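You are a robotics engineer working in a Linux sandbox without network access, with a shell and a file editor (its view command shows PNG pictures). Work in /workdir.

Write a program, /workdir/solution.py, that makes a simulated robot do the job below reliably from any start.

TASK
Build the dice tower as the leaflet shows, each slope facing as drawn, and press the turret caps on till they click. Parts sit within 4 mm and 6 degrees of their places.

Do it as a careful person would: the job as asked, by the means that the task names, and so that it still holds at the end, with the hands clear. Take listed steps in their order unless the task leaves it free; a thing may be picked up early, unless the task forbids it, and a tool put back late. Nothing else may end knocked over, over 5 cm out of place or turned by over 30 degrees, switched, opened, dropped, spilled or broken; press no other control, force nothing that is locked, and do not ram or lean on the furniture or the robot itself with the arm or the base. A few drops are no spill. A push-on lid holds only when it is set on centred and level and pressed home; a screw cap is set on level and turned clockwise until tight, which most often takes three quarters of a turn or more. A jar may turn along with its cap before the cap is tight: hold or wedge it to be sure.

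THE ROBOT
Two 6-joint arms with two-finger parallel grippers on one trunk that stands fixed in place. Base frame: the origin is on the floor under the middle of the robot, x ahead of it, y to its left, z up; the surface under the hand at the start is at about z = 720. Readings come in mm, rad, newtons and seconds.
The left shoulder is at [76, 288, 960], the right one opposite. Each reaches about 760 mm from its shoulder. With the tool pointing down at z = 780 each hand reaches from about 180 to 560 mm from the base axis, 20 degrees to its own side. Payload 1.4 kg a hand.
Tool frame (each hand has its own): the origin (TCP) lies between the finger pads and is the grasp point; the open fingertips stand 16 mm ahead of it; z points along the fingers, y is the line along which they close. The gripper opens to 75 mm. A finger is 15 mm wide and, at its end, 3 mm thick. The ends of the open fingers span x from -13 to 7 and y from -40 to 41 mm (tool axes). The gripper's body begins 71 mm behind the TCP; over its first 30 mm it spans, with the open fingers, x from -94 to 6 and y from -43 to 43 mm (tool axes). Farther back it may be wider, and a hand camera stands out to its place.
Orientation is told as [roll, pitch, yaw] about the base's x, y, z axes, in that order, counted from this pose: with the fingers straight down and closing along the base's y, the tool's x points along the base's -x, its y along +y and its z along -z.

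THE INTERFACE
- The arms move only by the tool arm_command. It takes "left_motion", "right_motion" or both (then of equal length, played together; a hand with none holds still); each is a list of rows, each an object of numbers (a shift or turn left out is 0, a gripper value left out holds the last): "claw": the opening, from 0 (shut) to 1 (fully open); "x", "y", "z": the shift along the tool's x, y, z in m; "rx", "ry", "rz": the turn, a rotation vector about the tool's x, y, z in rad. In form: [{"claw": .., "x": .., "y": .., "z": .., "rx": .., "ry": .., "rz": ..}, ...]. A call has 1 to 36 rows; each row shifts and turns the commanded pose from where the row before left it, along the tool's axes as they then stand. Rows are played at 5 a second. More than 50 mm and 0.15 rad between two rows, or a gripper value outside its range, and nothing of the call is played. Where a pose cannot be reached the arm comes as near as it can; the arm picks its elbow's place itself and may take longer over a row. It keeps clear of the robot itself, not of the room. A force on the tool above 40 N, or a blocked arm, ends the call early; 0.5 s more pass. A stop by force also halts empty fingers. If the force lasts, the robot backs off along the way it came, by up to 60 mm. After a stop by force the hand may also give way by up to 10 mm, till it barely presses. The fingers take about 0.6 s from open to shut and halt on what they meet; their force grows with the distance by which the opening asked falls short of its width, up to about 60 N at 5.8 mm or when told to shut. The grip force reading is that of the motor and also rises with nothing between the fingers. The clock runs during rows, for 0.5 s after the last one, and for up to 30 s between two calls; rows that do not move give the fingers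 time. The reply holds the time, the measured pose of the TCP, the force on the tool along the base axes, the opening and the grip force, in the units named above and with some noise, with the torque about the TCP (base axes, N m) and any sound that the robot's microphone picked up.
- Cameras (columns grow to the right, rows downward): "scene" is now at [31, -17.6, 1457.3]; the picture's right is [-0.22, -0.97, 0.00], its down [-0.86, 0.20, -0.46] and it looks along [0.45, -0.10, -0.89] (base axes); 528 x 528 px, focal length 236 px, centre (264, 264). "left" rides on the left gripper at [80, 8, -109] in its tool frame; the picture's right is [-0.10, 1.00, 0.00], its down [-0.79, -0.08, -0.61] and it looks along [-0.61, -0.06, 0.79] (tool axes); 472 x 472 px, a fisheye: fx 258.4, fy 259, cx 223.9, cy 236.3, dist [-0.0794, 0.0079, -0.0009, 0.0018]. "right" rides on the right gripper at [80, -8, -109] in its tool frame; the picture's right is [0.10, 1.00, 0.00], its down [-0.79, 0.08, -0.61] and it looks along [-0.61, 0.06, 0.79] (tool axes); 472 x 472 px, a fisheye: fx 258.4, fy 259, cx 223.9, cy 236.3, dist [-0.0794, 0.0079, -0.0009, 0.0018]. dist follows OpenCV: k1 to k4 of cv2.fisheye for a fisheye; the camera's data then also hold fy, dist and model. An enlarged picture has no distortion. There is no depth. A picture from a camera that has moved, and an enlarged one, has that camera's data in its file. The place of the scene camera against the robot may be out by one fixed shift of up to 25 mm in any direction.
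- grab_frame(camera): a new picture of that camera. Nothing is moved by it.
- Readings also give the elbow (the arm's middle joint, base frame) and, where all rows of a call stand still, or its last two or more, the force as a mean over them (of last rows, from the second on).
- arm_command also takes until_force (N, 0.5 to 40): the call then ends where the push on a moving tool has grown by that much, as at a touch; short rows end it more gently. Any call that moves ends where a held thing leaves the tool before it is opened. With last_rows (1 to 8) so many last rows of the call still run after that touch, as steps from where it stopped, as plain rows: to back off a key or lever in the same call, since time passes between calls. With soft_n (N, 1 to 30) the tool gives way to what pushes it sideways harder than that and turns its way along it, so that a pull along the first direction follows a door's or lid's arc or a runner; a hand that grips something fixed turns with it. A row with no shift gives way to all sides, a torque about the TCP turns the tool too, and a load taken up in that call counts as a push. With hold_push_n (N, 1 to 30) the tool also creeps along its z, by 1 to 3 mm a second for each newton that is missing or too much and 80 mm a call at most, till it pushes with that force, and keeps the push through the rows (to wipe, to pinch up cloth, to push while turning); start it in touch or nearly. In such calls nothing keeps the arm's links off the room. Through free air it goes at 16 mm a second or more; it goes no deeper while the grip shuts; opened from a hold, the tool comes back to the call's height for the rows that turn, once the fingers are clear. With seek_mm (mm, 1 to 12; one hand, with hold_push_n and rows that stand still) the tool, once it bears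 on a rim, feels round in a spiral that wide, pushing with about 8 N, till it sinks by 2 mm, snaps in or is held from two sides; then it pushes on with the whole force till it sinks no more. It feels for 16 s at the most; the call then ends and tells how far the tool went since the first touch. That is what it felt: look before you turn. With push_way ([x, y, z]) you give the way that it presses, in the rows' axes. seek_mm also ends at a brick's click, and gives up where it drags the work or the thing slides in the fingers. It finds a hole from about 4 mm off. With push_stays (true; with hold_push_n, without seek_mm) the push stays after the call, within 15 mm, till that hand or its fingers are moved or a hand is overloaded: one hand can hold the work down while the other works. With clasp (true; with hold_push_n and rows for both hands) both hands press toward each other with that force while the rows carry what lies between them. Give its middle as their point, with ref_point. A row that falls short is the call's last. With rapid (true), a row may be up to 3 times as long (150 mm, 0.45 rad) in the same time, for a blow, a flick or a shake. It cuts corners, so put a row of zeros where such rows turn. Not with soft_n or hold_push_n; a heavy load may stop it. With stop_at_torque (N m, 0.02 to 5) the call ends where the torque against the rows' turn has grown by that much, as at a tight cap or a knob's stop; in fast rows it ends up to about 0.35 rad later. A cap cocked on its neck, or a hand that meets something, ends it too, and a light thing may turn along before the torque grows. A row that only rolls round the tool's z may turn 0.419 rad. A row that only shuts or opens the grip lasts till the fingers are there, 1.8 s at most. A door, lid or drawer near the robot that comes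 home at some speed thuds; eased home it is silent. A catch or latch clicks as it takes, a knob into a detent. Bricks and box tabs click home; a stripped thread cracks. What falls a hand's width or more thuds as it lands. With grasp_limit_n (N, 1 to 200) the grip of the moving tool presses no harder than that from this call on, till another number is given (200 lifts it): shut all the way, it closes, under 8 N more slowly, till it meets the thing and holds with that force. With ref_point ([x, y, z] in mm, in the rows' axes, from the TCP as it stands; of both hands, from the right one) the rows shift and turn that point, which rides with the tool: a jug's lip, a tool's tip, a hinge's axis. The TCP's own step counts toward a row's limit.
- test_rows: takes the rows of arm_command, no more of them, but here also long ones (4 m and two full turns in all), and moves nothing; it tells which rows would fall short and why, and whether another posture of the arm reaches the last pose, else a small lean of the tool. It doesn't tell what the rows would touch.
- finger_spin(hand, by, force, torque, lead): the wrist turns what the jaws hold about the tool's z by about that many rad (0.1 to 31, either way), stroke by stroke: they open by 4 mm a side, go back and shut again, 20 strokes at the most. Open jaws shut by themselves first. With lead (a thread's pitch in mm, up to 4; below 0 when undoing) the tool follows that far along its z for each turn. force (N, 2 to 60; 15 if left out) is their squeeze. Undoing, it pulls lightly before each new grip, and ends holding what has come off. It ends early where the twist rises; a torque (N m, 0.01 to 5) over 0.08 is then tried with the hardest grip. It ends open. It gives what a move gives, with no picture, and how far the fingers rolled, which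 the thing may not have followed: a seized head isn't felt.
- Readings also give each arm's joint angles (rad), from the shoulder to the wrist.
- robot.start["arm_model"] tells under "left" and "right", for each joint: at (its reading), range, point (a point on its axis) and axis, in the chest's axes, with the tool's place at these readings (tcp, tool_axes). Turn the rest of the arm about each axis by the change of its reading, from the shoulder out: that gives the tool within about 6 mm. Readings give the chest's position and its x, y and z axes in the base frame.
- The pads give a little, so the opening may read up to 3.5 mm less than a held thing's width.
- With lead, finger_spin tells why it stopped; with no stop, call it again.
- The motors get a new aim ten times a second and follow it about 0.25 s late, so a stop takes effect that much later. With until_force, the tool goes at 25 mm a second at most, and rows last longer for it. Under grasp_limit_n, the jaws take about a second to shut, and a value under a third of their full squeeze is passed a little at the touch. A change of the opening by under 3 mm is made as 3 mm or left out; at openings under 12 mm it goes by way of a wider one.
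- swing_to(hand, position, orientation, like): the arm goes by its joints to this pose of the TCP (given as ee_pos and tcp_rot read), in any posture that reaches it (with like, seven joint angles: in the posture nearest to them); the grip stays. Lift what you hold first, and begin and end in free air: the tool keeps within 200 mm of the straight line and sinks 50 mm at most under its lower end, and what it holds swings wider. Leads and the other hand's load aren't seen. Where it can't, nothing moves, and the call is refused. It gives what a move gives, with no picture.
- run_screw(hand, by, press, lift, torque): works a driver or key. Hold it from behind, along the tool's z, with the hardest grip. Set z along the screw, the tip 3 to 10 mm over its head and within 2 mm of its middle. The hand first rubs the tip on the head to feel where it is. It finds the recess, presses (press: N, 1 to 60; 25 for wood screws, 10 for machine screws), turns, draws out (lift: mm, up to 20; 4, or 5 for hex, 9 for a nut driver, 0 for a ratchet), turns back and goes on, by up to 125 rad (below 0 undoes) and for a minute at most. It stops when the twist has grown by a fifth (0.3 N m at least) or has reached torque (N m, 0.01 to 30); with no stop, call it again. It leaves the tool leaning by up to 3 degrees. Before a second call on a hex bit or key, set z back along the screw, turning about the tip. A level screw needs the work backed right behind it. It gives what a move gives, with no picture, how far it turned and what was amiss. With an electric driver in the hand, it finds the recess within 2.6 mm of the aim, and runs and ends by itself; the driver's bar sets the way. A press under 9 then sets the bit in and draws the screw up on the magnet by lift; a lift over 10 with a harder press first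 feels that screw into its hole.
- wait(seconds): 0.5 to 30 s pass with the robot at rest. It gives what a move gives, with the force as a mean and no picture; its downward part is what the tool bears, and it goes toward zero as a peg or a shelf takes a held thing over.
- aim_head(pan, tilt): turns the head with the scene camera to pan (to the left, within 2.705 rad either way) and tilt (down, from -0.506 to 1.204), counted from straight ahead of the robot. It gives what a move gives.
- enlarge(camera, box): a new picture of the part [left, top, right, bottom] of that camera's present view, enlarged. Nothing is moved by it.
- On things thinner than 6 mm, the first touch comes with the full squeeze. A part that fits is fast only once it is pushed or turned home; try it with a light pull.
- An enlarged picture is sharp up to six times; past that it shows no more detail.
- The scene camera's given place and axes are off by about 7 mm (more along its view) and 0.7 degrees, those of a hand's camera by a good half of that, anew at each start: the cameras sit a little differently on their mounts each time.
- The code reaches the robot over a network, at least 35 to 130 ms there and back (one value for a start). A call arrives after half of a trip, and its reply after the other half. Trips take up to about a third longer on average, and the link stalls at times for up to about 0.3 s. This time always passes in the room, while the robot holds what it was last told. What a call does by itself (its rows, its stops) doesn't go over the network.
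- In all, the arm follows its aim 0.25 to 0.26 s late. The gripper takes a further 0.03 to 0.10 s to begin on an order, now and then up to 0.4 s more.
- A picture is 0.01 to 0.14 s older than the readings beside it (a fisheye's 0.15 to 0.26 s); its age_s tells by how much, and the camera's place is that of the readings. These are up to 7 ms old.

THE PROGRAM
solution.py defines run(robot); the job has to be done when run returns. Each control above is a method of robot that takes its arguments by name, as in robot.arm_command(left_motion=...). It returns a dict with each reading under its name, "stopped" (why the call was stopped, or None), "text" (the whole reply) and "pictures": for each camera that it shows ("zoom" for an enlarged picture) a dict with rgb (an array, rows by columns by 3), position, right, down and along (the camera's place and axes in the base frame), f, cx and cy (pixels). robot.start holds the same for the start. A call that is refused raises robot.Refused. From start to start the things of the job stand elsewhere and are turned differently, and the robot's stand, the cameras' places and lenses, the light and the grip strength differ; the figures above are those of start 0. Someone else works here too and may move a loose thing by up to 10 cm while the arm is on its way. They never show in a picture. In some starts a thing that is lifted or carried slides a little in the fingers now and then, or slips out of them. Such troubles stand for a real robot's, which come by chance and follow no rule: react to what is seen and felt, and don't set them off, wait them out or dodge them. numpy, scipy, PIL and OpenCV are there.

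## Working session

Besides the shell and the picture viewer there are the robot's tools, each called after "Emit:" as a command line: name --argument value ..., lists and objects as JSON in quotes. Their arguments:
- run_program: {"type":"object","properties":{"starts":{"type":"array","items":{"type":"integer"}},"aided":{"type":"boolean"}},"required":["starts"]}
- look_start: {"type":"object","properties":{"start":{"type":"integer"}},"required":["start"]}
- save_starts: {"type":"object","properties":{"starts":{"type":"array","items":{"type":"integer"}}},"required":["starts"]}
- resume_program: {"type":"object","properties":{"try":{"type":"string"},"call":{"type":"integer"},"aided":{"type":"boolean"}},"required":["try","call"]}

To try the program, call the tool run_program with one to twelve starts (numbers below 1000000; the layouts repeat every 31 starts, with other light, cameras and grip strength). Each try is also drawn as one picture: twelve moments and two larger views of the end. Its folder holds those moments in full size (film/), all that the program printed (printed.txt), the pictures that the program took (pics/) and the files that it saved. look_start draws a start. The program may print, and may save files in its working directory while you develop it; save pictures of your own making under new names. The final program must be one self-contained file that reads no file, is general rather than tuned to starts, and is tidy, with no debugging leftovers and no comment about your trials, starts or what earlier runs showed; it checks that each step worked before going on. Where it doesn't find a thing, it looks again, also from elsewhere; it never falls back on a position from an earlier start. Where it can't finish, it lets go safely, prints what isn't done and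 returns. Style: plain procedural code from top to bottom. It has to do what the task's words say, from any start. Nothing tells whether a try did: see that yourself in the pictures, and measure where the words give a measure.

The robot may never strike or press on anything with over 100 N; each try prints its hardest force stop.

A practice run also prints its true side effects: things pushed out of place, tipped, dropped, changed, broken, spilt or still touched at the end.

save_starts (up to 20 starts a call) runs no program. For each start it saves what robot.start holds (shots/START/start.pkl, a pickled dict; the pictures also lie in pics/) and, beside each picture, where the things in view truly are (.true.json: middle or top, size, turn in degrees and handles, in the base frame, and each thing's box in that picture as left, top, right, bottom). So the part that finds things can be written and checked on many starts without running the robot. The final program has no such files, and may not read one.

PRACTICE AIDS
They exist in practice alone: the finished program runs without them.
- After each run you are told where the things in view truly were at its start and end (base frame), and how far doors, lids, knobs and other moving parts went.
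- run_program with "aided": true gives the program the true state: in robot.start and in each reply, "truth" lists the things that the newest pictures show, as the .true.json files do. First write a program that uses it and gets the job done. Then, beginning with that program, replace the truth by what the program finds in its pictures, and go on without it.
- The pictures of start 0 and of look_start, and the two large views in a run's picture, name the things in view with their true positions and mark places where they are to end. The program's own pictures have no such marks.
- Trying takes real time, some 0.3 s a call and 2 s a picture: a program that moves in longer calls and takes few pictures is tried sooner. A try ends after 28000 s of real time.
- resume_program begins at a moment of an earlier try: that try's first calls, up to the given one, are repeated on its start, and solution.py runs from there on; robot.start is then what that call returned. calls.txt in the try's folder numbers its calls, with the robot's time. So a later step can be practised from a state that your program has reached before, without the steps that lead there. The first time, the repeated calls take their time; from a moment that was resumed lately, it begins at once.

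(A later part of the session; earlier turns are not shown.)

```bash
cd /workdir; cat runs/005*/printed.txt; ls runs/005*/pics | wc -l
```

```text
/workdir/runs/005_start11 True 3.13.15 (main, Aug  5 2026, 12:25:43) [GCC 15.3.0] 2
4.12.0 1.16.1 2.3.5
1.36 0.8 [331.4, 521.1, 945.3] [0.013, -0.007, 0.012] [0.0, 0.5, 0.1] [-0.609, 0.431, 0.0, 1.435, 1.262, 1.578, -0.597] [] None
time: 0.8
left_ee_pos: [331.4, 521.1, 945.3]
left_tcp_rot: [0.013, -0.007, 0.012]
left_contact_force: [0.0, 0.5, 0.1]
left_mean force: [0.25, 0.12, 0.02]
left_wrist_torque: [0.02, 0.02, 0.0]
left_finger_gap: 74.9
left_gripper_force: 0.3
left_joint angles: [-0.609, 0.431, 0.0, 1.435, 1.262, 1.578, -0.597]
left_elbow: [167.0, 375.1, 1199.9]
right_ee_pos: [322.1, -529.7, 947.3]
right_tcp_rot: [-0.012, -0.009, -0.01]
right_contact_force: [0.1, 0.1, -0.5]
right_mean force: [-0.26, 0.0, 0.35]
right_wrist_torque: [0.01, 0.01, -0.01]
right_finger_gap: 74.9
right_gripper_force: 0.1
right_joint angles: [-0.642, 0.419, 0.0, 1.443, 1.264, 1.576, -0.632]
right_elbow: [162.2, -376.2, 1200.9]
left joints allow a turn about the tool's z of: [1.396, -2.793]
chest position: [0.0, 0.0, 960.1]
chest axes: [[1.0, 0.0, 0.0], [0.0, 1.0, 0.0], [0.0, 0.0, 1.0]]
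head pan, tilt: [0.003, 0.99]
dict_keys(['stopped', 'text', 'time', 'left_ee_pos', 'left_tcp_rot', 'left_contact_force', 'left_mean force', 'left_wrist_torque', 'left_finger_gap', 'left_gripper_force', 'left_joint angles', 'left_elbow', 'right_ee_pos', 'right_tcp_rot', 'right_contact_force', 'right_mean force', 'right_wrist_torque', 'right_finger_gap', 'right_gripper_force', 'right_joint angles', 'right_elbow', "left joints allow a turn about the tool's z of", 'chest position', 'chest axes', 'head pan, tilt', 'pictures']) <class 'dict'>
{'z': 0.03} 1.35 1.7 [327.2, 518.8, 923.2] [0.007, 0.003, 0.012] [-0.3, -0.3, 0.8] [-0.611, 0.433, 0.0, 1.522, 1.185, 1.578, -0.599] [] None
2.45 3.3 [331.7, 522.1, 921.9] [0.019, -0.018, 0.012] [-0.3, -0.8, 1.7] [-0.611, 0.433, 0.0, 1.525, 1.159, 1.578, -0.599] [] None
{'z': -0.03} 1.34 4.1 [332.7, 523.0, 938.9] [0.019, -0.016, 0.014] [-0.7, -0.5, 0.3] [-0.613, 0.431, 0.0, 1.459, 1.227, 1.578, -0.599] [] None
2.26 5.7 [328.8, 520.3, 940.3] [0.009, 0.0, 0.014] [-0.4, -0.1, -0.8] [-0.611, 0.431, 0.0, 1.456, 1.25, 1.578, -0.597] [] None
{'x': 0.03} 1.55 6.5 [302.2, 517.9, 942.3] [0.0, 0.012, 0.026] [1.1, 1.4, 0.1] [-0.649, 0.354, 0.0, 1.557, 1.239, 1.578, -0.623] [] None
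2.49 8.1 [301.2, 518.4, 942.7] [0.002, 0.009, 0.019] [2.2, 1.0, 1.2] [-0.653, 0.349, 0.0, 1.564, 1.234, 1.578, -0.632] [] None
{'x': -0.03} 1.34 8.8 [328.7, 521.2, 948.2] [0.024, -0.023, 0.0] [-0.4, -2.3, 0.0] [-0.613, 0.401, 0.0, 1.464, 1.244, 1.578, -0.613] [] None
2.07 10.4 [328.6, 519.7, 946.8] [0.019, -0.016, 0.003] [-3.0, -1.3, -1.5] [-0.609, 0.408, 0.0, 1.463, 1.248, 1.578, -0.606] [] None
{'y': 0.03} 1.22 11.2 [332.1, 548.0, 947.5] [0.026, -0.025, 0.028] [-2.6, -0.1, -0.9] [-0.665, 0.48, 0.0, 1.353, 1.274, 1.578, -0.637] [] None
2.43 12.8 [329.8, 548.7, 947.7] [0.021, -0.016, 0.021] [-1.1, -1.1, -0.5] [-0.668, 0.483, 0.0, 1.347, 1.285, 1.578, -0.648] [] None
{'y': -0.03} 1.25 13.7 [329.9, 521.9, 939.4] [-0.005, 0.021, -0.005] [1.7, 0.8, -0.5] [-0.613, 0.461, 0.0, 1.421, 1.279, 1.578, -0.618] [] None
2.21 15.2 [331.3, 520.7, 942.7] [0.002, 0.009, 0.003] [1.5, 1.7, 0.3] [-0.607, 0.45, 0.0, 1.422, 1.278, 1.578, -0.606] [] None
x 1.29 16.1 [330.3, 520.7, 941.3] [0.0, 0.012, 0.005] [2.2, 0.9, 1.1] [-0.611, 0.45, 0.0, 1.428, 1.274, 1.578, -0.606] [] None
x 1.06 16.9 [330.4, 520.8, 941.3] [0.0, 0.012, 0.005] [2.0, 1.0, 0.5] [-0.611, 0.45, 0.0, 1.428, 1.274, 1.578, -0.606] [] None
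x 1.56 17.7 [328.7, 520.4, 940.3] [-0.002, 0.014, 0.005] [2.3, 0.6, 0.7] [-0.611, 0.445, 0.0, 1.436, 1.271, 1.578, -0.606] [] None
x 1.1 18.5 [327.8, 520.3, 940.6] [0.0, 0.014, 0.007] [3.3, 1.0, 0.4] [-0.613, 0.443, 0.0, 1.44, 1.271, 1.578, -0.606] [] None
x 1.24 19.3 [326.9, 519.8, 940.9] [0.0, 0.012, 0.007] [2.5, 1.5, 1.3] [-0.613, 0.438, 0.0, 1.445, 1.269, 1.578, -0.606] [] None
x 1.49 20.3 [326.2, 519.4, 941.6] [0.0, 0.012, 0.007] [2.6, 1.4, 0.6] [-0.613, 0.433, 0.0, 1.45, 1.267, 1.578, -0.607] [] None
x 1.27 21.1 [325.4, 519.5, 941.3] [0.0, 0.012, 0.009] [2.1, 1.3, 0.3] [-0.614, 0.433, 0.0, 1.454, 1.265, 1.578, -0.607] [] None
x 1.33 21.9 [324.6, 519.1, 941.0] [0.0, 0.012, 0.009] [2.6, 1.2, 0.4] [-0.614, 0.428, 0.0, 1.461, 1.264, 1.578, -0.607] [] None
-x 1.3 22.7 [324.8, 519.2, 940.9] [0.0, 0.012, 0.009] [0.9, 1.2, 0.7] [-0.614, 0.428, 0.0, 1.461, 1.262, 1.578, -0.607] [] None
-x 1.18 23.5 [324.9, 519.2, 940.8] [0.0, 0.012, 0.009] [0.6, 1.0, 0.0] [-0.614, 0.428, 0.0, 1.461, 1.262, 1.578, -0.607] [] None
-x 1.24 24.3 [324.9, 519.1, 940.8] [0.0, 0.012, 0.009] [1.2, 0.8, -0.4] [-0.614, 0.428, 0.0, 1.461, 1.262, 1.578, -0.606] [] None
-x 1.3 25.1 [324.8, 518.9, 940.7] [0.0, 0.012, 0.007] [-0.1, -0.6, -0.8] [-0.614, 0.428, 0.0, 1.461, 1.262, 1.578, -0.606] [] None
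-x 1.27 25.9 [324.9, 518.8, 940.6] [0.0, 0.014, 0.007] [-0.6, -0.5, -1.2] [-0.614, 0.428, 0.0, 1.461, 1.262, 1.578, -0.606] [] None
-x 1.27 26.7 [325.1, 518.3, 940.5] [0.0, 0.012, 0.007] [-2.0, -1.3, -0.9] [-0.613, 0.428, 0.0, 1.461, 1.262, 1.578, -0.606] [] None
-x 1.15 27.5 [325.9, 518.4, 941.1] [0.002, 0.011, 0.007] [-1.1, -0.5, -1.1] [-0.613, 0.428, 0.0, 1.459, 1.264, 1.578, -0.606] [] None
-x 1.55 28.3 [327.5, 519.2, 942.6] [0.005, 0.005, 0.005] [-1.4, -0.7, -1.0] [-0.611, 0.429, 0.0, 1.452, 1.262, 1.578, -0.606] [] None
y 1.32 29.1 [327.9, 519.9, 943.3] [0.007, 0.002, 0.005] [-0.9, -1.6, -0.9] [-0.613, 0.429, 0.0, 1.449, 1.262, 1.578, -0.606] [] None
y 1.3 29.9 [328.6, 520.7, 943.9] [0.009, 0.0, 0.007] [-2.2, -0.9, -0.9] [-0.613, 0.429, 0.0, 1.445, 1.262, 1.578, -0.606] [] None
y 1.39 30.8 [328.4, 521.0, 943.9] [0.009, 0.0, 0.007] [-1.0, -1.2, -0.9] [-0.614, 0.429, 0.0, 1.445, 1.262, 1.578, -0.606] [] None
y 1.46 31.6 [328.7, 521.9, 944.3] [0.01, -0.002, 0.009] [-2.1, -0.3, -0.8] [-0.614, 0.429, 0.0, 1.442, 1.262, 1.578, -0.606] [] None
y 1.2 32.4 [329.2, 522.3, 945.3] [0.012, -0.005, 0.009] [-1.6, -1.3, -0.8] [-0.614, 0.429, 0.0, 1.438, 1.264, 1.578, -0.607] [] None
y 1.21 33.2 [329.5, 523.8, 946.2] [0.013, -0.008, 0.01] [-1.0, -2.2, -0.8] [-0.618, 0.429, 0.0, 1.435, 1.262, 1.578, -0.607] [] None
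y 1.25 34.0 [330.0, 524.3, 946.8] [0.015, -0.01, 0.01] [-1.6, -2.0, -1.0] [-0.618, 0.429, 0.0, 1.431, 1.262, 1.578, -0.607] [] None
y 1.28 34.8 [330.2, 524.8, 947.0] [0.018, -0.012, 0.012] [-1.8, -1.8, -1.8] [-0.62, 0.429, 0.0, 1.429, 1.262, 1.578, -0.607] [] None
-y 1.02 35.6 [330.8, 525.6, 947.0] [0.018, -0.012, 0.012] [-1.4, -2.5, -0.9] [-0.62, 0.431, 0.0, 1.426, 1.262, 1.578, -0.607] [] None
-y 0.89 36.4 [330.9, 525.5, 947.1] [0.017, -0.014, 0.012] [-1.7, -0.9, -0.8] [-0.62, 0.431, 0.0, 1.426, 1.262, 1.578, -0.607] [] None
-y 1.06 37.2 [331.1, 525.3, 947.1] [0.017, -0.014, 0.012] [-2.0, -1.1, -0.8] [-0.618, 0.431, 0.0, 1.426, 1.262, 1.578, -0.607] [] None
-y 1.3 38.0 [331.3, 525.1, 947.2] [0.017, -0.014, 0.011] [-0.2, -0.4, 0.4] [-0.618, 0.431, 0.0, 1.426, 1.262, 1.578, -0.606] [] None
-y 1.38 38.8 [331.2, 524.8, 947.2] [0.017, -0.014, 0.011] [-0.1, -0.3, -0.7] [-0.618, 0.431, 0.0, 1.426, 1.262, 1.578, -0.606] [] None
-y 1.28 39.6 [331.5, 524.3, 947.2] [0.019, -0.014, 0.01] [0.0, 0.5, 0.4] [-0.616, 0.431, 0.0, 1.426, 1.262, 1.578, -0.606] [] None
-y 0.91 40.4 [332.1, 523.9, 947.3] [0.017, -0.014, 0.009] [-0.5, -0.6, 0.4] [-0.614, 0.431, 0.0, 1.426, 1.262, 1.578, -0.606] [] None
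-y 1.33 41.2 [332.3, 524.0, 947.4] [0.019, -0.014, 0.009] [0.6, 0.6, 0.2] [-0.614, 0.431, 0.0, 1.426, 1.262, 1.578, -0.606] [] None
z 1.27 42.0 [332.4, 524.1, 947.3] [0.019, -0.014, 0.009] [1.5, 0.2, 0.1] [-0.614, 0.431, 0.0, 1.428, 1.262, 1.578, -0.606] [] None
z 1.44 42.9 [332.3, 523.8, 947.0] [0.017, -0.014, 0.009] [0.6, 1.3, 0.9] [-0.614, 0.431, 0.0, 1.428, 1.26, 1.578, -0.606] [] None
z 1.22 43.6 [330.9, 522.7, 945.4] [0.014, -0.009, 0.009] [1.3, 1.0, 1.0] [-0.614, 0.431, 0.0, 1.436, 1.26, 1.578, -0.606] [] None
z 1.22 44.5 [330.0, 522.2, 944.1] [0.012, -0.005, 0.009] [0.8, 0.6, 0.0] [-0.614, 0.431, 0.0, 1.44, 1.258, 1.578, -0.606] [] None
z 1.21 45.3 [330.2, 522.5, 943.3] [0.014, -0.007, 0.009] [0.8, 1.3, 0.3] [-0.614, 0.431, 0.0, 1.443, 1.253, 1.578, -0.606] [] None
z 1.31 46.1 [330.7, 522.7, 942.9] [0.014, -0.009, 0.009] [1.0, 0.6, 1.1] [-0.614, 0.431, 0.0, 1.445, 1.25, 1.578, -0.606] [] None
z 1.24 46.9 [331.0, 523.0, 942.3] [0.016, -0.011, 0.009] [0.7, 0.6, 1.3] [-0.614, 0.431, 0.0, 1.447, 1.246, 1.578, -0.606] [] None
z 1.32 47.7 [330.6, 522.7, 941.1] [0.014, -0.009, 0.009] [1.2, 0.4, 2.2] [-0.614, 0.431, 0.0, 1.452, 1.244, 1.578, -0.606] [] None
-z 1.29 48.5 [330.7, 522.8, 941.1] [0.016, -0.009, 0.009] [0.4, -0.1, 0.1] [-0.614, 0.431, 0.0, 1.452, 1.243, 1.578, -0.606] [] None
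-z 1.19 49.3 [330.7, 522.7, 941.1] [0.016, -0.009, 0.009] [0.6, 0.9, 1.5] [-0.614, 0.431, 0.0, 1.452, 1.243, 1.578, -0.606] [] None
-z 1.29 50.1 [330.6, 522.6, 941.2] [0.014, -0.009, 0.009] [0.2, 0.9, -0.3] [-0.613, 0.431, 0.0, 1.45, 1.244, 1.578, -0.606] [] None
-z 1.43 50.9 [330.4, 522.5, 941.2] [0.014, -0.009, 0.009] [-0.9, 0.0, 0.2] [-0.614, 0.431, 0.0, 1.45, 1.244, 1.578, -0.606] [] None
-z 1.14 51.7 [330.2, 522.5, 941.3] [0.014, -0.007, 0.009] [-1.1, -0.4, -1.3] [-0.614, 0.431, 0.0, 1.45, 1.246, 1.578, -0.606] [] None
-z 1.3 52.5 [330.1, 522.4, 941.3] [0.014, -0.007, 0.009] [-0.4, -1.1, -0.9] [-0.614, 0.431, 0.0, 1.45, 1.246, 1.578, -0.606] [] None
-z 1.32 53.3 [329.8, 522.4, 941.4] [0.012, -0.007, 0.009] [-0.6, -1.0, -1.1] [-0.614, 0.431, 0.0, 1.45, 1.248, 1.578, -0.606] [] None
-z 1.26 54.1 [329.2, 521.9, 941.7] [0.012, -0.003, 0.009] [-0.9, -0.4, -0.4] [-0.614, 0.431, 0.0, 1.45, 1.25, 1.578, -0.606] [] None
1.1527183055877686 dict_keys(['stopped', 'text', 'taken', 'pictures']) taken
0.8726339340209961 dict_keys(['stopped', 'text', '1.89 times; it has an f, cx and cy of its own', 'pictures']) 1.89 times; it has an f, cx and cy of its own
0.3079493045806885 dict_keys(['stopped', 'text', 'left hand would fall short', 'pictures']) left hand would fall short: row 1 (row 1: joint 4 at its end (1 is at the shoulder); short by 302.0 mm and 0.0 rad; no clear posture reaches the last pose from here)
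1.6825494766235352 dict_keys(['stopped', 'text', 'time', 'left_ee_pos', 'left_tcp_rot', 'left_contact_force', 'left_wrist_torque', 'left_finger_gap', 'left_gripper_force', 'left_joint angles', 'left_elbow', 'right_ee_pos', 'right_tcp_rot', 'right_contact_force', 'right_wrist_torque', 'right_finger_gap', 'right_gripper_force', 'right_joint angles', 'right_elbow', 'chest position', 'chest axes', 'head pan, tilt', 'pictures']) time: 55.5
left_ee_pos: [329.0, 521.7, 941.8]
left_tcp_rot: [0.011, -0.003, 0.009]
left_contact_force: [-0.5, -0.2, -0.4]
left_wrist_torque: [0.05, 0.0, 0.0]
left_finger_gap: 74.9
left_gripper_force: 0.0
left_joint angles: [-0.614, 0.431, 0.0, 1.45, 1.251, 1.578, -0.606]
left_elbow: [166.2, 375.0, 1200.1]
right_ee_pos: [322.0, -529.8, 947.3]
right_tcp_rot: [-0.012, -0.009, -0.012]
right_contact_force: [-0.1, 0.4, -0.1]
right_wrist_torque: [-0.02, 0.02, 0.0]
right_finger_gap: 74.9
right_gripper_force: 0.1
right_joint angles: [-0.642, 0.419, 0.0, 1.443, 1.264, 1.576, -0.632]
right_elbow: [162.2, -376.2, 1200.9]
chest position: [0.0, 0.0, 960.1]
chest axes: [[1.0, 0.0, 0.0], [0.0, 1.0, 0.0], [0.0, 0.0, 1.0]]
head pan, tilt: [0.0, 1.0] dict_keys([])
10
```

```bash
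cd /workdir; mkdir -p dev; cat > dev/kin.py <<'EOF'
import numpy as np
from scipy.spatial.transform import Rotation
SIDE={'left':1.0,'right':-1.0}
def rx(a): c,s=np.cos(a),np.sin(a); return np.array([[1,0,0],[0,c,-s],[0,s,c]])
def ry(a): c,s=np.cos(a),np.sin(a); return np.array([[c,0,s],[0,1,0],[-s,0,c]])
def rz(a): c,s=np.cos(a),np.sin(a); return np.array([[c,-s,0],[s,c,0],[0,0,1]])
DOWN=np.diag([-1.,1,-1])
def pose(R=np.eye(3),p=(0,0,0)):
    T=np.eye(4); T[:3,:3]=R; T[:3,3]=p; return T
def inv(T): return pose(T[:3,:3].T,-T[:3,:3].T@T[:3,3])
def rotvec(R): return Rotation.from_matrix(R).as_rotvec()
def rot(v): return Rotation.from_rotvec(v).as_matrix()
def read_pose(r,h):
    a,b,c=r[h+'_tcp_rot']; return pose(rz(c)@ry(b)@rx(a)@DOWN,r[h+'_ee_pos'])
def read_q(r,h):
    q=r[h+'_joint angles']; s=SIDE[h]
    return np.array([-s*q[0],q[1],q[3],q[4],-s*(q[5]-np.pi/2),-s*q[6]])
G=dict(a=20.,u=264.,fx=-60.,fz=245.,w=74.,tx=44.,tz=166.)
def fk(h,q,G=G,full=False):
    R=rz(q[0]); p=np.array([60,300*SIDE[h],960.]); P=[p]; A=[np.array([0,0,1.])]
    p=p+R@[G['a'],0,0]; P.append(p); A.append(R[:,1])
    R=R@ry(q[1]); p=p+R@[0,0,G['u']]; P.append(p); A.append(R[:,1])
    R=R@ry(q[2]); p=p+R@[G['fx'],0,G['fz']]; P.append(p); A.append(R[:,1])
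    R=R@ry(q[3]); p=p+R@[0,0,G['w']]; P.append(p); A.append(R[:,0])
    R=R@rx(q[4]); P.append(p); A.append(R[:,2])
    R=R@rz(q[5]); p=p+R@[G['tx'],0,G['tz']]
    return (pose(R,p),np.array(P),np.array(A)) if full else pose(R,p)
def jac(h,q):
    T,P,A=fk(h,q,full=True)
    return np.vstack([np.cross(A,T[:3,3]-P).T,A.T])
def ik(h,T,G=G):
    R=T[:3,:3]; w=T[:3,3]-R@[G['tx'],0,G['tz']]-[60,300*SIDE[h],960.]
    az=np.arctan2(w[1],w[0]); L=rz(-az)@R
    b=-np.arcsin(np.clip(L[1,2],-1,1)); th=np.arctan2(L[0,2],L[2,2])%(2*np.pi)
    M=(ry(th)@rx(b)).T@L; c=np.arctan2(M[1,0],M[0,0])
    x=np.hypot(w[0],w[1])-G['a']-G['w']*np.sin(th); z=w[2]-G['w']*np.cos(th)
    f=np.hypot(G['fx'],G['fz']); u=G['u']
    k=(x*x+z*z-u*u-f*f)/(2*u*f)
    if abs(k)>1: return None
    e=np.arccos(k); q2=np.arctan2(x,z)-np.arctan2(f*np.sin(e),u+f*np.cos(e)); q3=e-np.arctan2(G['fx'],G['fz'])
    return np.array([az,q2,q3,th-q2-q3,b,c])
EOF
python3 - <<'EOF'
import sys,pickle; sys.path.insert(0,'dev')
from kin import *
from scipy.optimize import least_squares
D=[pickle.load(open(f'shots/{s}/start.pkl','rb')) for s in range(20)]
def q_of(d,h): return read_q({h+'_joint angles':d['arm_model'][h]['at']},h)
for d in D[:4]:
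  for h in SIDE:
    q=q_of(d,h); T,P,A=fk(h,q,full=True); Tr=read_pose(d,h)
    m=d['arm_model'][h]
    print(h,(T[:3,3]-Tr[:3,3]).round(2),(T[:3,3]-m['tcp']-[0,0,960]).round(2),rotvec(T[:3,:3]@Tr[:3,:3].T).round(4),(ik(h,T)-q).round(5).max(), (P[[1,2,3,4]]-np.array(m['point'])[[1,3,4,5]]-[0,0,960]).round(1)[2:].tolist())
    c=d['pictures'][h]; C=pose(np.array([c['right'],c['down'],c['along']]).T,c['position']); X=inv(T)@C
    print('    cam',X[:3,3].round(2),rotvec(X[:3,:3]).round(4),c['f'],c['cx'],c['cy'])
EOF
```

```text
left [-0.14 -0.02  0.29] [-0.04 -0.02  0.29] [ 0.0008  0.0003 -0.0004] -0.0 [[0.0, -0.0, -0.0], [-32.1, 22.9, -0.2]]
    cam [  80.76    8.36 -110.28] [-0.496  -0.5478  1.6017] 258.4 223.9 236.3
right [ 0.13 -0.02  0.42] [ 0.03 -0.02  0.32] [-0.0005  0.0002  0.0003] 0.0 [[0.0, 0.0, -0.0], [-26.9, 29.0, -0.3]]
    cam [  79.76   -8.07 -109.24] [-0.5331 -0.4839  1.4154] 258.4 223.9 236.3
left [0.14 0.11 0.2 ] [0.04 0.01 0.3 ] [-0.0006 -0.0001  0.0001] 0.0 [[0.0, 0.0, -0.0], [-32.6, 22.4, -0.3]]
    cam [  80.95    8.53 -110.04] [-0.4944 -0.5477  1.6032] 258.4 223.9 236.3
right [0.1  0.04 0.23] [-0.    0.04  0.33] [-0.0007  0.0002 -0.0003] 0.0 [[0.0, -0.0, 0.0], [-28.8, 27.1, 0.0]]
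    cam [  79.85   -8.06 -109.35] [-0.532  -0.4835  1.4172] 258.4 223.9 236.3
left [-0.01  0.02  0.23] [-0.01 -0.08  0.33] [-0.0002 -0.0003 -0.0005] -0.0 [[-0.0, 0.0, 0.0], [-37.5, -12.6, -0.5]]
    cam [  80.91    8.16 -109.84] [-0.4972 -0.5471  1.6013] 258.4 223.9 236.3
right [ 0.03 -0.04  0.29] [ 0.03 -0.04  0.29] [ 0.0003 -0.0005 -0.0008] 0.0 [[-0.0, -0.1, -0.0], [-23.7, 31.6, -0.4]]
    cam [  79.7    -8.29 -109.24] [-0.5341 -0.483   1.415 ] 258.4 223.9 236.3
left [-0.04  0.04  0.26] [0.06 0.04 0.36] [-0.0001  0.0001  0.0011] -0.0 [[-0.0, 0.1, 0.1], [-35.4, 17.6, -0.0]]
    cam [  80.98    8.29 -110.07] [-0.4952 -0.5484  1.6029] 258.4 223.9 236.3
right [0.05 0.17 0.31] [ 0.05 -0.03  0.31] [ 0.0008  0.0001 -0.0007] 0.0 [[0.0, -0.0, -0.0], [-35.3, 17.8, 0.5]]
    cam [  79.67   -8.15 -109.27] [-0.5326 -0.4848  1.4165] 258.4 223.9 236.3
```

```bash
cd /workdir; sed -i 's/w=74.,tx=44.,tz=166./w=74.,tx=44.,tz=166.3/' dev/kin.py; cat > dev/ex.py <<'EOF'
import numpy as np, pickle, time
from kin import *
class S: pass
LOG=[]
def begin(robot):
    S.robot=robot; S.r=robot.start; S.cmd={h:read_pose(robot.start,h) for h in SIDE}; S.n=0; S.t0=time.time(); LOG.clear()
def call(name,tag=None,**kw):
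    r=getattr(S.robot,name)(**kw); S.n+=1
    if 'time' in r: S.r=r
    LOG.append(dict(n=S.n,name=name,tag=tag,kw=kw,r=r,last={k:v for k,v in S.r.items() if k not in('pictures','text','arm_model')},cmd={h:S.cmd[h].copy() for h in SIDE},wall=time.time()-S.t0))
    return r
def save(): pickle.dump(LOG,open('log.pkl','wb'))
def rows_of(T0,Ts):
    rows=[]
    for T in Ts:
        D=inv(T0)@T; v=rotvec(D[:3,:3]); p=D[:3,3]/1000
        rows.append(dict(x=p[0],y=p[1],z=p[2],rx=v[0],ry=v[1],rz=v[2])); T0=T
    return [{k:float(v) for k,v in r.items()} for r in rows]
def line(T0,T1,step=40,turn=0.13,n=None):
    v=rotvec(T0[:3,:3].T@T1[:3,:3]); d=T1[:3,3]-T0[:3,3]
    n=n or max(1,int(np.ceil(max(np.linalg.norm(d)/step,np.linalg.norm(v)/turn))))
    return [pose(T0[:3,:3]@rot(v*k/n),T0[:3,3]+d*k/n) for k in range(1,n+1)]
def play(paths,claw=None,tag=None,**kw):
    n=max(len(p) for p in paths.values()); m={}
    for h,p in paths.items():
        p=list(p)+[p[-1]]*(n-len(p)); m[h+'_motion']=rows_of(S.cmd[h],p); S.cmd[h]=p[-1]
        if claw is not None: m[h+'_motion'][0]['claw']=claw
    return call('arm_command',tag,**m,**kw)
def goto(h,T,hold=0,step=40,**kw): return play({h:line(S.cmd[h],T,step)+[T]*hold},**kw)
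def tool(p,yaw=0,pitch=0,roll=0): return pose(rz(yaw)@ry(-pitch)@DOWN@rz(roll),p)
def swing(h,T,tag=None):
    e=Rotation.from_matrix(T[:3,:3]@DOWN).as_euler('xyz'); S.cmd[h]=T
    return call('swing_to',tag,hand=h,position=[float(x) for x in T[:3,3]],orientation=[float(x) for x in e])
def thing(name,k=0): return [t for t in S.robot.start['truth'] if t['name']==name][k]
EOF
cat > solution.py <<'EOF'
import sys; sys.path.insert(0,'/workdir/dev')
from ex import *
def run(robot):
    begin(robot)
    A={'left':tool([400,150,960],-0.5,0.4),'right':tool([400,-200,1000],0.4,0.4)}
    for h in SIDE:
        r=swing(h,A[h],'swing'); print(r['time'],r[h+'_ee_pos'],r[h+'_tcp_rot'])
    call('wait',seconds=1); call('wait',seconds=1)
    q0={h:ik(h,A[h]) for h in SIDE}
    rng=np.random.default_rng(0)
    dq=np.zeros(6)
    for amp in (0.06,0.03,0.015):
        for sg in (1,-1):
            dq=np.array([0.6,1,-1,1,1,1])*sg*amp
            play({h:line(S.cmd[h],fk(h,q0[h]+dq),n=2) for h in SIDE},tag='step')
            for k in range(3): play({h:[S.cmd[h]] for h in SIDE},tag='hold')
    for k in range(16):
        dq=dq+np.array([0.6,1,-1,1,1,1])*0.005
        play({h:[fk(h,q0[h]+dq)] for h in SIDE},tag='ramp')
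    for k in range(16):
        dq=dq-np.array([0.6,1,-1,1,1,1])*0.005
        play({h:[fk(h,q0[h]+dq)] for h in SIDE},tag='ramp')
    for k in range(3): call('wait',seconds=2,tag='wait')
    save(); print('wall',time.time()-S.t0, S.t0)
EOF
```

```text
(no output)
```

Emit:
run_program --starts '[11,2,8]'

```text
start 11: the program ran to its end; ended at 62 s after 63 calls; force stops 0; side effects: none; picture: runs/006_start11/film.png
truly, at the start (base frame, mm): dice tower base middle [550.0, -40.0, 792.0], turned -16.0 degrees; dice ramp middle [348.0, 59.0, 742.0], turned 57.0 degrees; dice chute middle [340.0, 443.0, 747.0], turned 70.0 degrees; dice chute middle [368.0, 343.0, 750.0], turned -115.0 degrees; corner post middle [363.0, -229.0, 813.0], turned -101.0 degrees; corner post middle [352.0, -283.0, 813.0], turned -101.0 degrees; corner post middle [342.0, -337.0, 813.0], turned -101.0 degrees; corner post middle [331.0, -391.0, 813.0], turned -101.0 degrees; wall panel middle [540.0, -264.0, 794.0], turned -11.0 degrees; wall panel middle [518.0, -372.0, 794.0], turned -11.0 degrees; gate panel middle [508.0, -426.0, 794.0], turned -11.0 degrees; window panel middle [529.0, -318.0, 794.0], turned -11.0 degrees; tower crown middle [491.0, 176.0, 741.0], turned 79.0 degrees; end fence middle [419.0, -281.0, 745.0], turned -101.0 degrees; turret cap middle [636.0, 506.0, 731.0], turned 117.0 degrees; turret cap middle [479.0, 321.0, 739.0], turned 136.0 degrees
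truly, at the end (base frame, mm): dice tower base middle [550.0, -40.0, 792.0], turned -16.0 degrees; dice ramp middle [348.0, 59.0, 742.0], turned 57.0 degrees; dice chute middle [340.0, 443.0, 747.0], turned 70.0 degrees; dice chute middle [368.0, 343.0, 750.0], turned -115.0 degrees; corner post middle [363.0, -229.0, 813.0], turned -101.0 degrees; corner post middle [352.0, -283.0, 813.0], turned -101.0 degrees; corner post middle [342.0, -337.0, 813.0], turned -101.0 degrees; corner post middle [331.0, -391.0, 813.0], turned -101.0 degrees; wall panel middle [540.0, -264.0, 794.0], turned -11.0 degrees; wall panel middle [518.0, -372.0, 794.0], turned -11.0 degrees; gate panel middle [508.0, -426.0, 794.0], turned -11.0 degrees; window panel middle [529.0, -318.0, 794.0], turned -11.0 degrees; tower crown middle [491.0, 176.0, 741.0], turned 79.0 degrees; end fence middle [419.0, -281.0, 745.0], turned -101.0 degrees; turret cap middle [636.0, 506.0, 731.0], turned 117.0 degrees; turret cap middle [479.0, 321.0, 739.0], turned 136.0 degrees
1.4 [398.4, 153.1, 956.8] [0.012, -0.366, -0.534]
2.9 [400.2, -202.9, 998.7] [-0.012, -0.375, 0.433]
wall 92.59198331832886 1798935931.78676

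start 2: the program ran to its end; ended at 58 s after 63 calls; force stops 0; side effects: none; picture: runs/006_start2/film.png
truly, at the start (base frame, mm): dice tower base middle [570.0, -188.0, 792.0], turned -91.0 degrees; dice ramp middle [373.0, -188.0, 742.0], turned -155.0 degrees; dice chute middle [710.0, 233.0, 742.0], turned -23.0 degrees; dice chute middle [351.0, 109.0, 750.0], turned -91.0 degrees; corner post middle [347.0, -408.0, 813.0], turned -87.0 degrees; corner post middle [350.0, -463.0, 813.0], turned -87.0 degrees; corner post middle [352.0, -518.0, 813.0], turned -87.0 degrees; corner post middle [355.0, -573.0, 813.0], turned -87.0 degrees; wall panel middle [527.0, -400.0, 794.0], turned 3.0 degrees; wall panel middle [532.0, -509.0, 794.0], turned 3.0 degrees; gate panel middle [535.0, -564.0, 794.0], turned 3.0 degrees; window panel middle [530.0, -455.0, 794.0], turned 3.0 degrees; tower crown middle [489.0, 51.0, 741.0], turned -91.0 degrees; end fence middle [414.0, -445.0, 745.0], turned -87.0 degrees; turret cap middle [275.0, 36.0, 735.0], turned -168.0 degrees; turret cap middle [457.0, 149.0, 743.0], turned -91.0 degrees
truly, at the end (base frame, mm): dice tower base middle [570.0, -188.0, 792.0], turned -91.0 degrees; dice ramp middle [373.0, -188.0, 742.0], turned -155.0 degrees; dice chute middle [710.0, 233.0, 742.0], turned -23.0 degrees; dice chute middle [351.0, 109.0, 750.0], turned -91.0 degrees; corner post middle [347.0, -408.0, 813.0], turned -87.0 degrees; corner post middle [350.0, -463.0, 813.0], turned -87.0 degrees; corner post middle [352.0, -518.0, 813.0], turned -87.0 degrees; corner post middle [355.0, -573.0, 813.0], turned -87.0 degrees; wall panel middle [527.0, -400.0, 794.0], turned 3.0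 degrees; wall panel middle [532.0, -509.0, 794.0], turned 3.0 degrees; gate panel middle [535.0, -564.0, 794.0], turned 3.0 degrees; window panel middle [530.0, -455.0, 794.0], turned 3.0 degrees; tower crown middle [489.0, 51.0, 741.0], turned -91.0 degrees; end fence middle [414.0, -445.0, 745.0], turned -87.0 degrees; turret cap middle [275.0, 36.0, 735.0], turned -168.0 degrees; turret cap middle [457.0, 149.0, 743.0], turned -91.0 degrees
1.3 [397.0, 154.3, 957.1] [0.005, -0.361, -0.52]
2.8 [401.2, -202.2, 998.1] [-0.01, -0.377, 0.442]
wall 88.11653757095337 1798935931.7400358

start 8: the program ran to its end; ended at 57 s after 63 calls; force stops 0; side effects: none; picture: runs/006_start8/film.png
truly, at the start (base frame, mm): dice tower base middle [566.0, -147.0, 792.0], turned -89.0 degrees; dice ramp middle [375.0, -163.0, 742.0], turned -20.0 degrees; dice chute middle [444.0, 433.0, 742.0], turned -159.0 degrees; dice chute middle [349.0, 145.0, 750.0], turned -75.0 degrees; corner post middle [351.0, -342.0, 813.0], turned -91.0 degrees; corner post middle [351.0, -397.0, 813.0], turned -91.0 degrees; corner post middle [350.0, -452.0, 813.0], turned -91.0 degrees; corner post middle [349.0, -507.0, 813.0], turned -91.0 degrees; wall panel middle [531.0, -345.0, 794.0], turned -1.0 degrees; wall panel middle [530.0, -454.0, 794.0], turned -1.0 degrees; gate panel middle [529.0, -509.0, 794.0], turned -1.0 degrees; window panel middle [531.0, -400.0, 794.0], turned -1.0 degrees; tower crown middle [636.0, 64.0, 738.0], turned -179.0 degrees; end fence middle [416.0, -383.0, 745.0], turned -91.0 degrees; turret cap middle [337.0, -7.0, 731.0], turned -164.0 degrees; turret cap middle [505.0, 188.0, 739.0], turned 13.0 degrees
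truly, at the end (base frame, mm): dice tower base middle [566.0, -147.0, 792.0], turned -89.0 degrees; dice ramp middle [375.0, -163.0, 742.0], turned -20.0 degrees; dice chute middle [444.0, 433.0, 742.0], turned -159.0 degrees; dice chute middle [349.0, 145.0, 750.0], turned -75.0 degrees; corner post middle [351.0, -342.0, 813.0], turned -91.0 degrees; corner post middle [351.0, -397.0, 813.0], turned -91.0 degrees; corner post middle [350.0, -452.0, 813.0], turned -91.0 degrees; corner post middle [349.0, -507.0, 813.0], turned -91.0 degrees; wall panel middle [531.0, -345.0, 794.0], turned -1.0 degrees; wall panel middle [530.0, -454.0, 794.0], turned -1.0 degrees; gate panel middle [529.0, -509.0, 794.0], turned -1.0 degrees; window panel middle [531.0, -400.0, 794.0], turned -1.0 degrees; tower crown middle [636.0, 64.0, 738.0], turned -179.0 degrees; end fence middle [416.0, -383.0, 745.0], turned -91.0 degrees; turret cap middle [337.0, -7.0, 731.0], turned -164.0 degrees; turret cap middle [505.0, 188.0, 739.0], turned 13.0 degrees
1.3 [395.4, 155.0, 966.6] [0.011, -0.386, -0.527]
2.7 [391.5, -206.1, 998.4] [-0.011, -0.374, 0.438]
wall 84.38743019104004 1798935931.7419267
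```

```bash
cd /workdir; ls runs
```

```text
002_start1
003_start0
004_start11
005_start11
006_start11
006_start2
006_start8
```

```bash
cd /workdir; python3 - <<'EOF'
import sys,pickle; sys.path.insert(0,'dev')
from kin import *
np.set_printoptions(linewidth=200,suppress=True)
Ls=[pickle.load(open(f'runs/006_start{s}/log.pkl','rb')) for s in (11,8)]
for k in list(range(2,28))+list(range(28,63,2))+[61,62]:
    out=''
    for L,h in ((Ls[0],'left'),(Ls[0],'right'),(Ls[1],'left')):
        e=L[k]; qc=ik(h,e['cmd'][h]); q=read_q(e['r'],h)
        out+=' | '+' '.join('%4d'%x for x in np.round((qc-q)*1000))
    e=Ls[0][k]; h='left'; q=read_q(e['r'],h); W=np.r_[e['r'][h+'_contact_force'],np.array(e['r'][h+'_wrist_torque'])*1000]
    print('%5.1f %5s'%(e['r']['time'],e['tag']),out,' tau',(jac(h,q).T@W/1000).round(2))
for L in Ls:
  for h in SIDE:
    X=[];Y=[]
    for e in L[2:]:
        if e['tag'] in('hold','ramp','wait'):
            q=read_q(e['r'],h); X.append(ik(h,e['cmd'][h])-q); W=np.r_[e['r'][h+'_contact_force'],np.array(e['r'][h+'_wrist_torque'])*1000]; Y.append(jac(h,q).T@W/1000)
    X=np.array(X);Y=np.array(Y)
    print(h,[np.polyfit(X[:,j],Y[:,j],1).round(2).tolist() for j in range(6)])
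EOF
```

```text
  4.5  None  |    2  -21   17  -19    2  -10 |    2  -19   17  -14   -1   13 |   -2   13   13  -12   -2  -10  tau [-0.01  0.05 -0.72 -0.68  0.    0.02]
  6.0  None  |    2  -21   17  -19    2  -10 |    2  -19   17  -14   -1   13 |   -2   13   13  -12   -2  -10  tau [ 0.12 -0.37 -0.84 -0.52 -0.05  0.03]
  7.0  step  |    3   18  -21   23   18   16 |    3   26  -26   25   16   19 |    6   21  -26   21   15   17  tau [-0.25  0.41  1.09  0.73  0.11 -0.08]
  7.9  hold  |    3   16  -19   16    9    9 |    3   24  -26   18    7   12 |    6   21  -24   16    6   10  tau [ 0.12  0.3   0.83  0.58 -0.1  -0.02]
  8.7  hold  |    3   16  -19   16    9    9 |    3   24  -26   18    7   12 |    6   21  -24   16    6   10  tau [-0.34  0.15  0.97  0.79  0.13 -0.1 ]
  9.5  hold  |    3   16  -19   16    9    9 |    3   24  -26   18    7   12 |    6   21  -24   16    6   10  tau [ 0.14  0.43  0.98  0.6  -0.1   0.02]
 10.8  step  |   -3  -19   17  -20  -13  -10 |   -9  -16   16  -18  -14  -12 |   -8  -19   16  -32  -30  -28  tau [ 0.23 -0.42 -0.98 -0.6  -0.08  0.03]
 11.6  hold  |   -3  -19   12  -15  -11  -10 |   -6  -16   16  -17   -8  -11 |   -8  -15   10  -15  -11   -8  tau [ 0.38 -0.28 -0.89 -0.59 -0.17  0.05]
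 12.4  hold  |   -3  -19   12  -15  -11  -10 |   -6  -16   16  -17   -8  -11 |   -8  -15   10  -15  -11   -8  tau [ 0.26 -0.04 -0.68 -0.57 -0.09  0.06]
 13.2  hold  |   -3  -19   12  -15  -11  -10 |   -6  -16   16  -17   -8  -11 |   -8  -15   10  -15  -11   -8  tau [ 0.02 -0.31 -0.8  -0.51 -0.01  0.05]
 14.2  step  |    6   16  -22   32   25   22 |    6   18  -20   26   22   22 |    4   19  -25   25   12   19  tau [-0.64  0.03  0.57  0.5   0.3  -0.11]
 15.0  hold  |    6   14  -20   18   12   12 |    6   17  -18   10   12   11 |    4   19  -24   18    5   14  tau [ 0.    0.42  0.86  0.52  0.   -0.04]
 15.8  hold  |    6   14  -20   18   12   12 |    6   17  -18   10   12   11 |    4   19  -24   18    5   14  tau [-0.25  0.65  1.1   0.6   0.1  -0.05]
 16.6  hold  |    6   14  -20   18   12   12 |    6   17  -18   10   12   11 |    4   19  -24   18    5   14  tau [-0.21  0.12  0.7   0.52  0.11 -0.08]
 17.7  step  |   -6  -20   12  -16  -18  -13 |   -5  -21   12  -20  -17  -14 |   -7  -24   15  -22  -16  -19  tau [-0.07 -0.35 -0.74 -0.42  0.06  0.02]
 18.5  hold  |   -6  -20   12  -13  -13  -10 |   -5  -21   14  -18  -13  -10 |   -7  -22   15  -16   -7  -12  tau [ 0.06 -0.28 -0.41 -0.14 -0.03  0.02]
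 19.3  hold  |   -6  -20   12  -13  -13  -10 |   -5  -21   14  -18  -13  -10 |   -7  -22   15  -16   -7  -12  tau [-0.01 -0.02 -0.52 -0.45  0.04  0.04]
 20.3  hold  |   -6  -20   12  -13  -13  -10 |   -5  -21   14  -18  -13  -10 |   -7  -22   15  -16   -7  -12  tau [ 0.11 -0.14 -0.59 -0.45 -0.04  0.04]
 21.3  step  |    6   18  -21   22   13   16 |    8   17  -16   16   16   14 |    6   18  -21   18   10   14  tau [-0.22  0.28  0.88  0.62  0.11 -0.06]
 22.1  hold  |    4   14  -19   18    6    7 |    8   16  -14   11   14    8 |    6   16  -19   17    4    9  tau [-0.22  0.09  0.75  0.61  0.09 -0.03]
 22.9  hold  |    4   14  -19   18    6    7 |    8   16  -14   11   14    8 |    6   16  -19   17    4    9  tau [-0.53  0.42  0.71  0.35  0.19 -0.06]
 23.7  hold  |    4   14  -19   18    6    7 |    8   16  -14   11   14    8 |    6   16  -19   17    4    9  tau [-0.3   0.41  1.03  0.67  0.09 -0.03]
 24.8  step  |   -7  -14   11  -13  -19  -12 |   -5  -14   13  -15  -14  -15 |   -7  -12    9  -12  -13  -14  tau [-0.11  0.24 -0.12 -0.25  0.03  0.04]
 25.6  hold  |   -7  -14   11  -13  -17   -9 |   -5  -13   13  -15  -12   -9 |   -7  -12    7  -12  -10  -12  tau [ 0.19 -0.1  -0.55 -0.41 -0.09  0.06]
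 26.4  hold  |   -7  -14   11  -13  -17   -9 |   -5  -13   13  -15  -12   -8 |   -7  -12    7  -12  -10  -12  tau [-0.02 -0.21 -0.48 -0.31 -0.    0.06]
 27.2  hold  |   -7  -14   11  -13  -17   -9 |   -5  -13   13  -15  -12   -8 |   -7  -12    7  -12  -10  -12  tau [ 0.11 -0.06 -0.33 -0.23 -0.03 -0.  ]
 28.0  ramp  |   -4   -9    6   -8  -12   -6 |   -2   -9    8  -10   -7   -4 |   -4   -7    2   -7   -3   -7  tau [-0.07 -0.67 -1.09 -0.57  0.    0.08]
 29.6  ramp  |    0    1   -4    3   -4    4 |    2    1   -2    0    1    6 |   -2    3   -6    2    3    3  tau [ 0.04  0.32  0.23  0.01  0.01 -0.02]
 31.2  ramp  |    1   11  -14   13    5   11 |    5   11  -12   10    9   12 |    3   11  -16   12    8   11  tau [ 0.12  0.29  0.72  0.48 -0.08  0.02]
 32.8  ramp  |    7   18  -22   18   11   12 |   11   21  -22   20   16   15 |    9   14  -17   15   15   16  tau [ 0.05  0.53  1.3   0.83 -0.02 -0.07]
 34.4  ramp  |    6   19  -22   16   12   10 |    6   17  -17   12   10   11 |    9   12  -17   16    9   14  tau [-0.36  0.59  1.09  0.61  0.13 -0.08]
 36.2  ramp  |    5   17  -18   15   12   15 |    5   14  -14    8   10   13 |   10   15  -16   14   15   17  tau [-0.05  0.09  0.55  0.41  0.02 -0.05]
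 38.0  ramp  |    4   16  -19   17   11   11 |    6   19  -19   17    7    9 |    7   18  -19   17    8   11  tau [-0.04  0.64  1.27  0.73  0.02 -0.07]
 39.8  ramp  |    6   19  -22   20   15   12 |    7   12  -12    9    9   10 |    8   16  -19   18    8   12  tau [-0.38  0.36  0.97  0.66  0.17 -0.09]
 41.4  ramp  |    5   12  -15   11   13   10 |    7   10  -10    4    7    6 |    6    9   -8    6    4    9  tau [ 0.    0.96  1.35  0.59 -0.04 -0.02]
 43.0  ramp  |    2    2   -2   -1    5    2 |    1    2    0   -6   -1   -4 |    0   -1    0   -4   -4   -1  tau [ 0.36 -0.09  0.05  0.09 -0.15  0.04]
 44.6  ramp  |    0   -8    8  -11   -4   -6 |   -2   -8   10  -16  -10  -12 |   -4  -11   10  -11  -14  -11  tau [-0.15 -0.17 -0.24 -0.13  0.05  0.  ]
 46.3  ramp  |   -6  -18   18  -17  -14  -14 |   -6  -17   15  -10  -13  -13 |   -6  -19   20  -17  -10  -13  tau [ 0.38 -0.44 -0.7  -0.34 -0.13  0.03]
 47.9  ramp  |   -9  -26   14  -13  -15  -14 |   -7  -25   13  -12  -10  -11 |   -9  -26   14  -13  -12  -17  tau [-0.01  0.15 -0.49 -0.53  0.04  0.03]
 49.7  ramp  |   -6  -27   23  -23  -11  -10 |   -4  -24   16  -17  -10  -12 |  -10  -27   19  -18  -11  -10  tau [-0.36 -0.36 -0.88 -0.56  0.18 -0.04]
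 51.5  ramp  |   -5  -23   19  -19  -11  -13 |  -10  -27   19  -18  -15  -19 |   -5  -23   13  -18   -7  -10  tau [ 0.27 -0.21 -0.85 -0.61 -0.07  0.05]
 53.2  ramp  |   -6  -21   13  -15  -12  -13 |   -7  -29   22  -17   -7  -13 |   -9  -28   20  -17  -10  -16  tau [-0.06 -0.13 -0.64 -0.47  0.02  0.04]
 56.6  wait  |   -9  -26   18  -20  -17  -18 |  -10  -27   23  -19  -12  -13 |   -9  -24   14  -13   -6  -12  tau [ 0.1  -0.21 -0.89 -0.7  -0.06  0.05]
 61.8  wait  |   -9  -26   18  -20  -17  -18 |  -10  -27   23  -19  -12  -13 |   -9  -24   14  -13   -6  -12  tau [ 0.07 -0.24 -0.82 -0.56 -0.02  0.05]
 59.2  wait  |   -9  -26   18  -20  -17  -18 |  -10  -27   23  -19  -12  -13 |   -9  -24   14  -13   -6  -12  tau [ 0.15 -0.63 -1.44 -0.9  -0.08  0.09]
 61.8  wait  |   -9  -26   18  -20  -17  -18 |  -10  -27   23  -19  -12  -13 |   -9  -24   14  -13   -6  -12  tau [ 0.07 -0.24 -0.82 -0.56 -0.02  0.05]
left [[-14.21, -0.01], [15.74, 0.13], [-47.76, -0.01], [32.78, 0.04], [1.95, 0.0], [-3.75, -0.0]]
right [[-11.25, -0.02], [10.91, 0.03], [-40.47, 0.01], [32.72, 0.11], [2.56, 0.01], [-2.36, -0.01]]
left [[-13.9, 0.04], [11.9, 0.03], [-42.84, -0.12], [32.65, 0.01], [3.37, -0.02], [-3.54, 0.01]]
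right [[-13.25, 0.03], [15.33, 0.04], [-43.09, -0.06], [29.5, 0.05], [3.05, -0.01], [-2.21, 0.01]]
```

```bash
cd /workdir; cat >> dev/ex.py <<'EOF'
def cam_pose(c): return pose(np.array([c['right'],c['down'],c['along']]).T,c['position'])
def project(c,X):
    X=np.asarray(X,float); x,y,z=X[...,0],X[...,1],X[...,2]
    if c.get('model')=='fisheye':
        r=np.hypot(x,y)+1e-9; t=np.arctan2(r,z); k=c['dist']; t2=t*t
        s=t*(1+t2*(k[0]+t2*(k[1]+t2*(k[2]+t2*k[3]))))/r
        return np.stack([c['cx']+c['f']*x*s,c['cy']+c['fy']*y*s],-1)
    return np.stack([c['cx']+c['f']*x/z,c['cy']+c['f']*y/z],-1)
def apply(T,P): return np.asarray(P,float)@T[:3,:3].T+T[:3,3]
def cam_now(cam):
    c=S.robot.start['pictures'][cam]
    if cam=='scene': return cam_pose(c)
    return read_pose(S.r,cam)@inv(read_pose(S.robot.start,cam))@cam_pose(c)
def zoom(cam,P,rad,tag=None):
    c=S.robot.start['pictures'][cam]; X=apply(inv(cam_now(cam)),P); u=project(c,X); h=c['f']*rad/np.linalg.norm(X); W=c['rgb'].shape[0]
    h=min(h,W/2); u=np.clip(u,h,W-h)
    return call('enlarge',tag,camera=cam,box=[int(u[0]-h),int(u[1]-h),int(u[0]-h)+int(2*h),int(u[1]-h)+int(2*h)])
def grab(cam,tag=None): return call('grab_frame',tag,camera=cam)
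def ok(h,T):
    q=ik(h,T)
    return q is not None and q[2]>0.3 and abs(q[3])<1.5 and abs(q[4])<1.5 and abs(q[5])<2.0
EOF
cat > solution.py <<'EOF'
import sys; sys.path.insert(0,'/workdir/dev')
from ex import *
def run(robot):
    begin(robot)
    def view(h,p,yaw,pitch,targets,tag):
        T=tool(p,yaw,pitch)
        if not ok(h,T): print('no',tag); return
        goto(h,T,hold=2); grab(h,tag)
        for P,rad in targets: zoom(h,P,rad,tag)
        print(tag,S.n)
    B=np.array([550,-40,740.]); u=np.array([np.cos(-.28),np.sin(-.28),0]); C=B-62*u
    goto('right',tool([330,-480,1000]))
    view('left',[470,350,900],0,0.2,[([368,343,760],60),([479,321,739],30)],'chute')
    view('left',[470,321,800],0,0.1,[([479,321,739],25),([368,343,760],60)],'cap')
    view('left',[540,176,860],0,0.3,[([491,176,745],80)],'crown')
    view('left',[400,59,860],-0.5,0.1,[([348,59,745],60)],'ramp')
    view('left',[480,20,920],-0.5,0.4,[(C,100),(C+[0,0,120],50)],'base')
    view('left',[420,0,880],-0.5,0.8,[(C,100),(C+[0,0,120],50)],'base')
    view('left',[560,0,900],-0.5,0.6,[(B+62*u,100)],'base')
    goto('left',tool([400,300,950]))
    view('right',[480,-80,920],0.5,0.4,[(C,100),(C+[0,0,120],50)],'base')
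    view('right',[400,-280,960],0.0,0.2,[([352,-283,890],30),([352,-283,750],50)],'post')
    view('right',[500,-290,940],0.0,0.3,[([419,-281,750],70),([540,-264,860],50)],'panel')
    view('right',[500,-200,940],-0.8,0.3,[([419,-281,750],70),([540,-264,800],90)],'panel')
    view('right',[450,-470,940],0.9,0.3,[([508,-426,800],90)],'gate')
    goto('right',tool([400,-200,1000],0,0))
    goto('right',tool([400,-100,1000],1.57,0.9))
    goto('left',tool([400,100,960],0,0),hold=2)
    grab('right','grip'); grab('scene','grip')
    goto('left',tool([400,100,960],-1.57,0),hold=2)
    grab('right','grip')
    zoom('scene',[400,100,1020],120,'grip')
    goto('left',tool([400,100,960],-1.57,0),hold=2,claw=0.0)
    grab('right','grip'); grab('left','grip')
    save()
EOF
```

```text
(no output)
```

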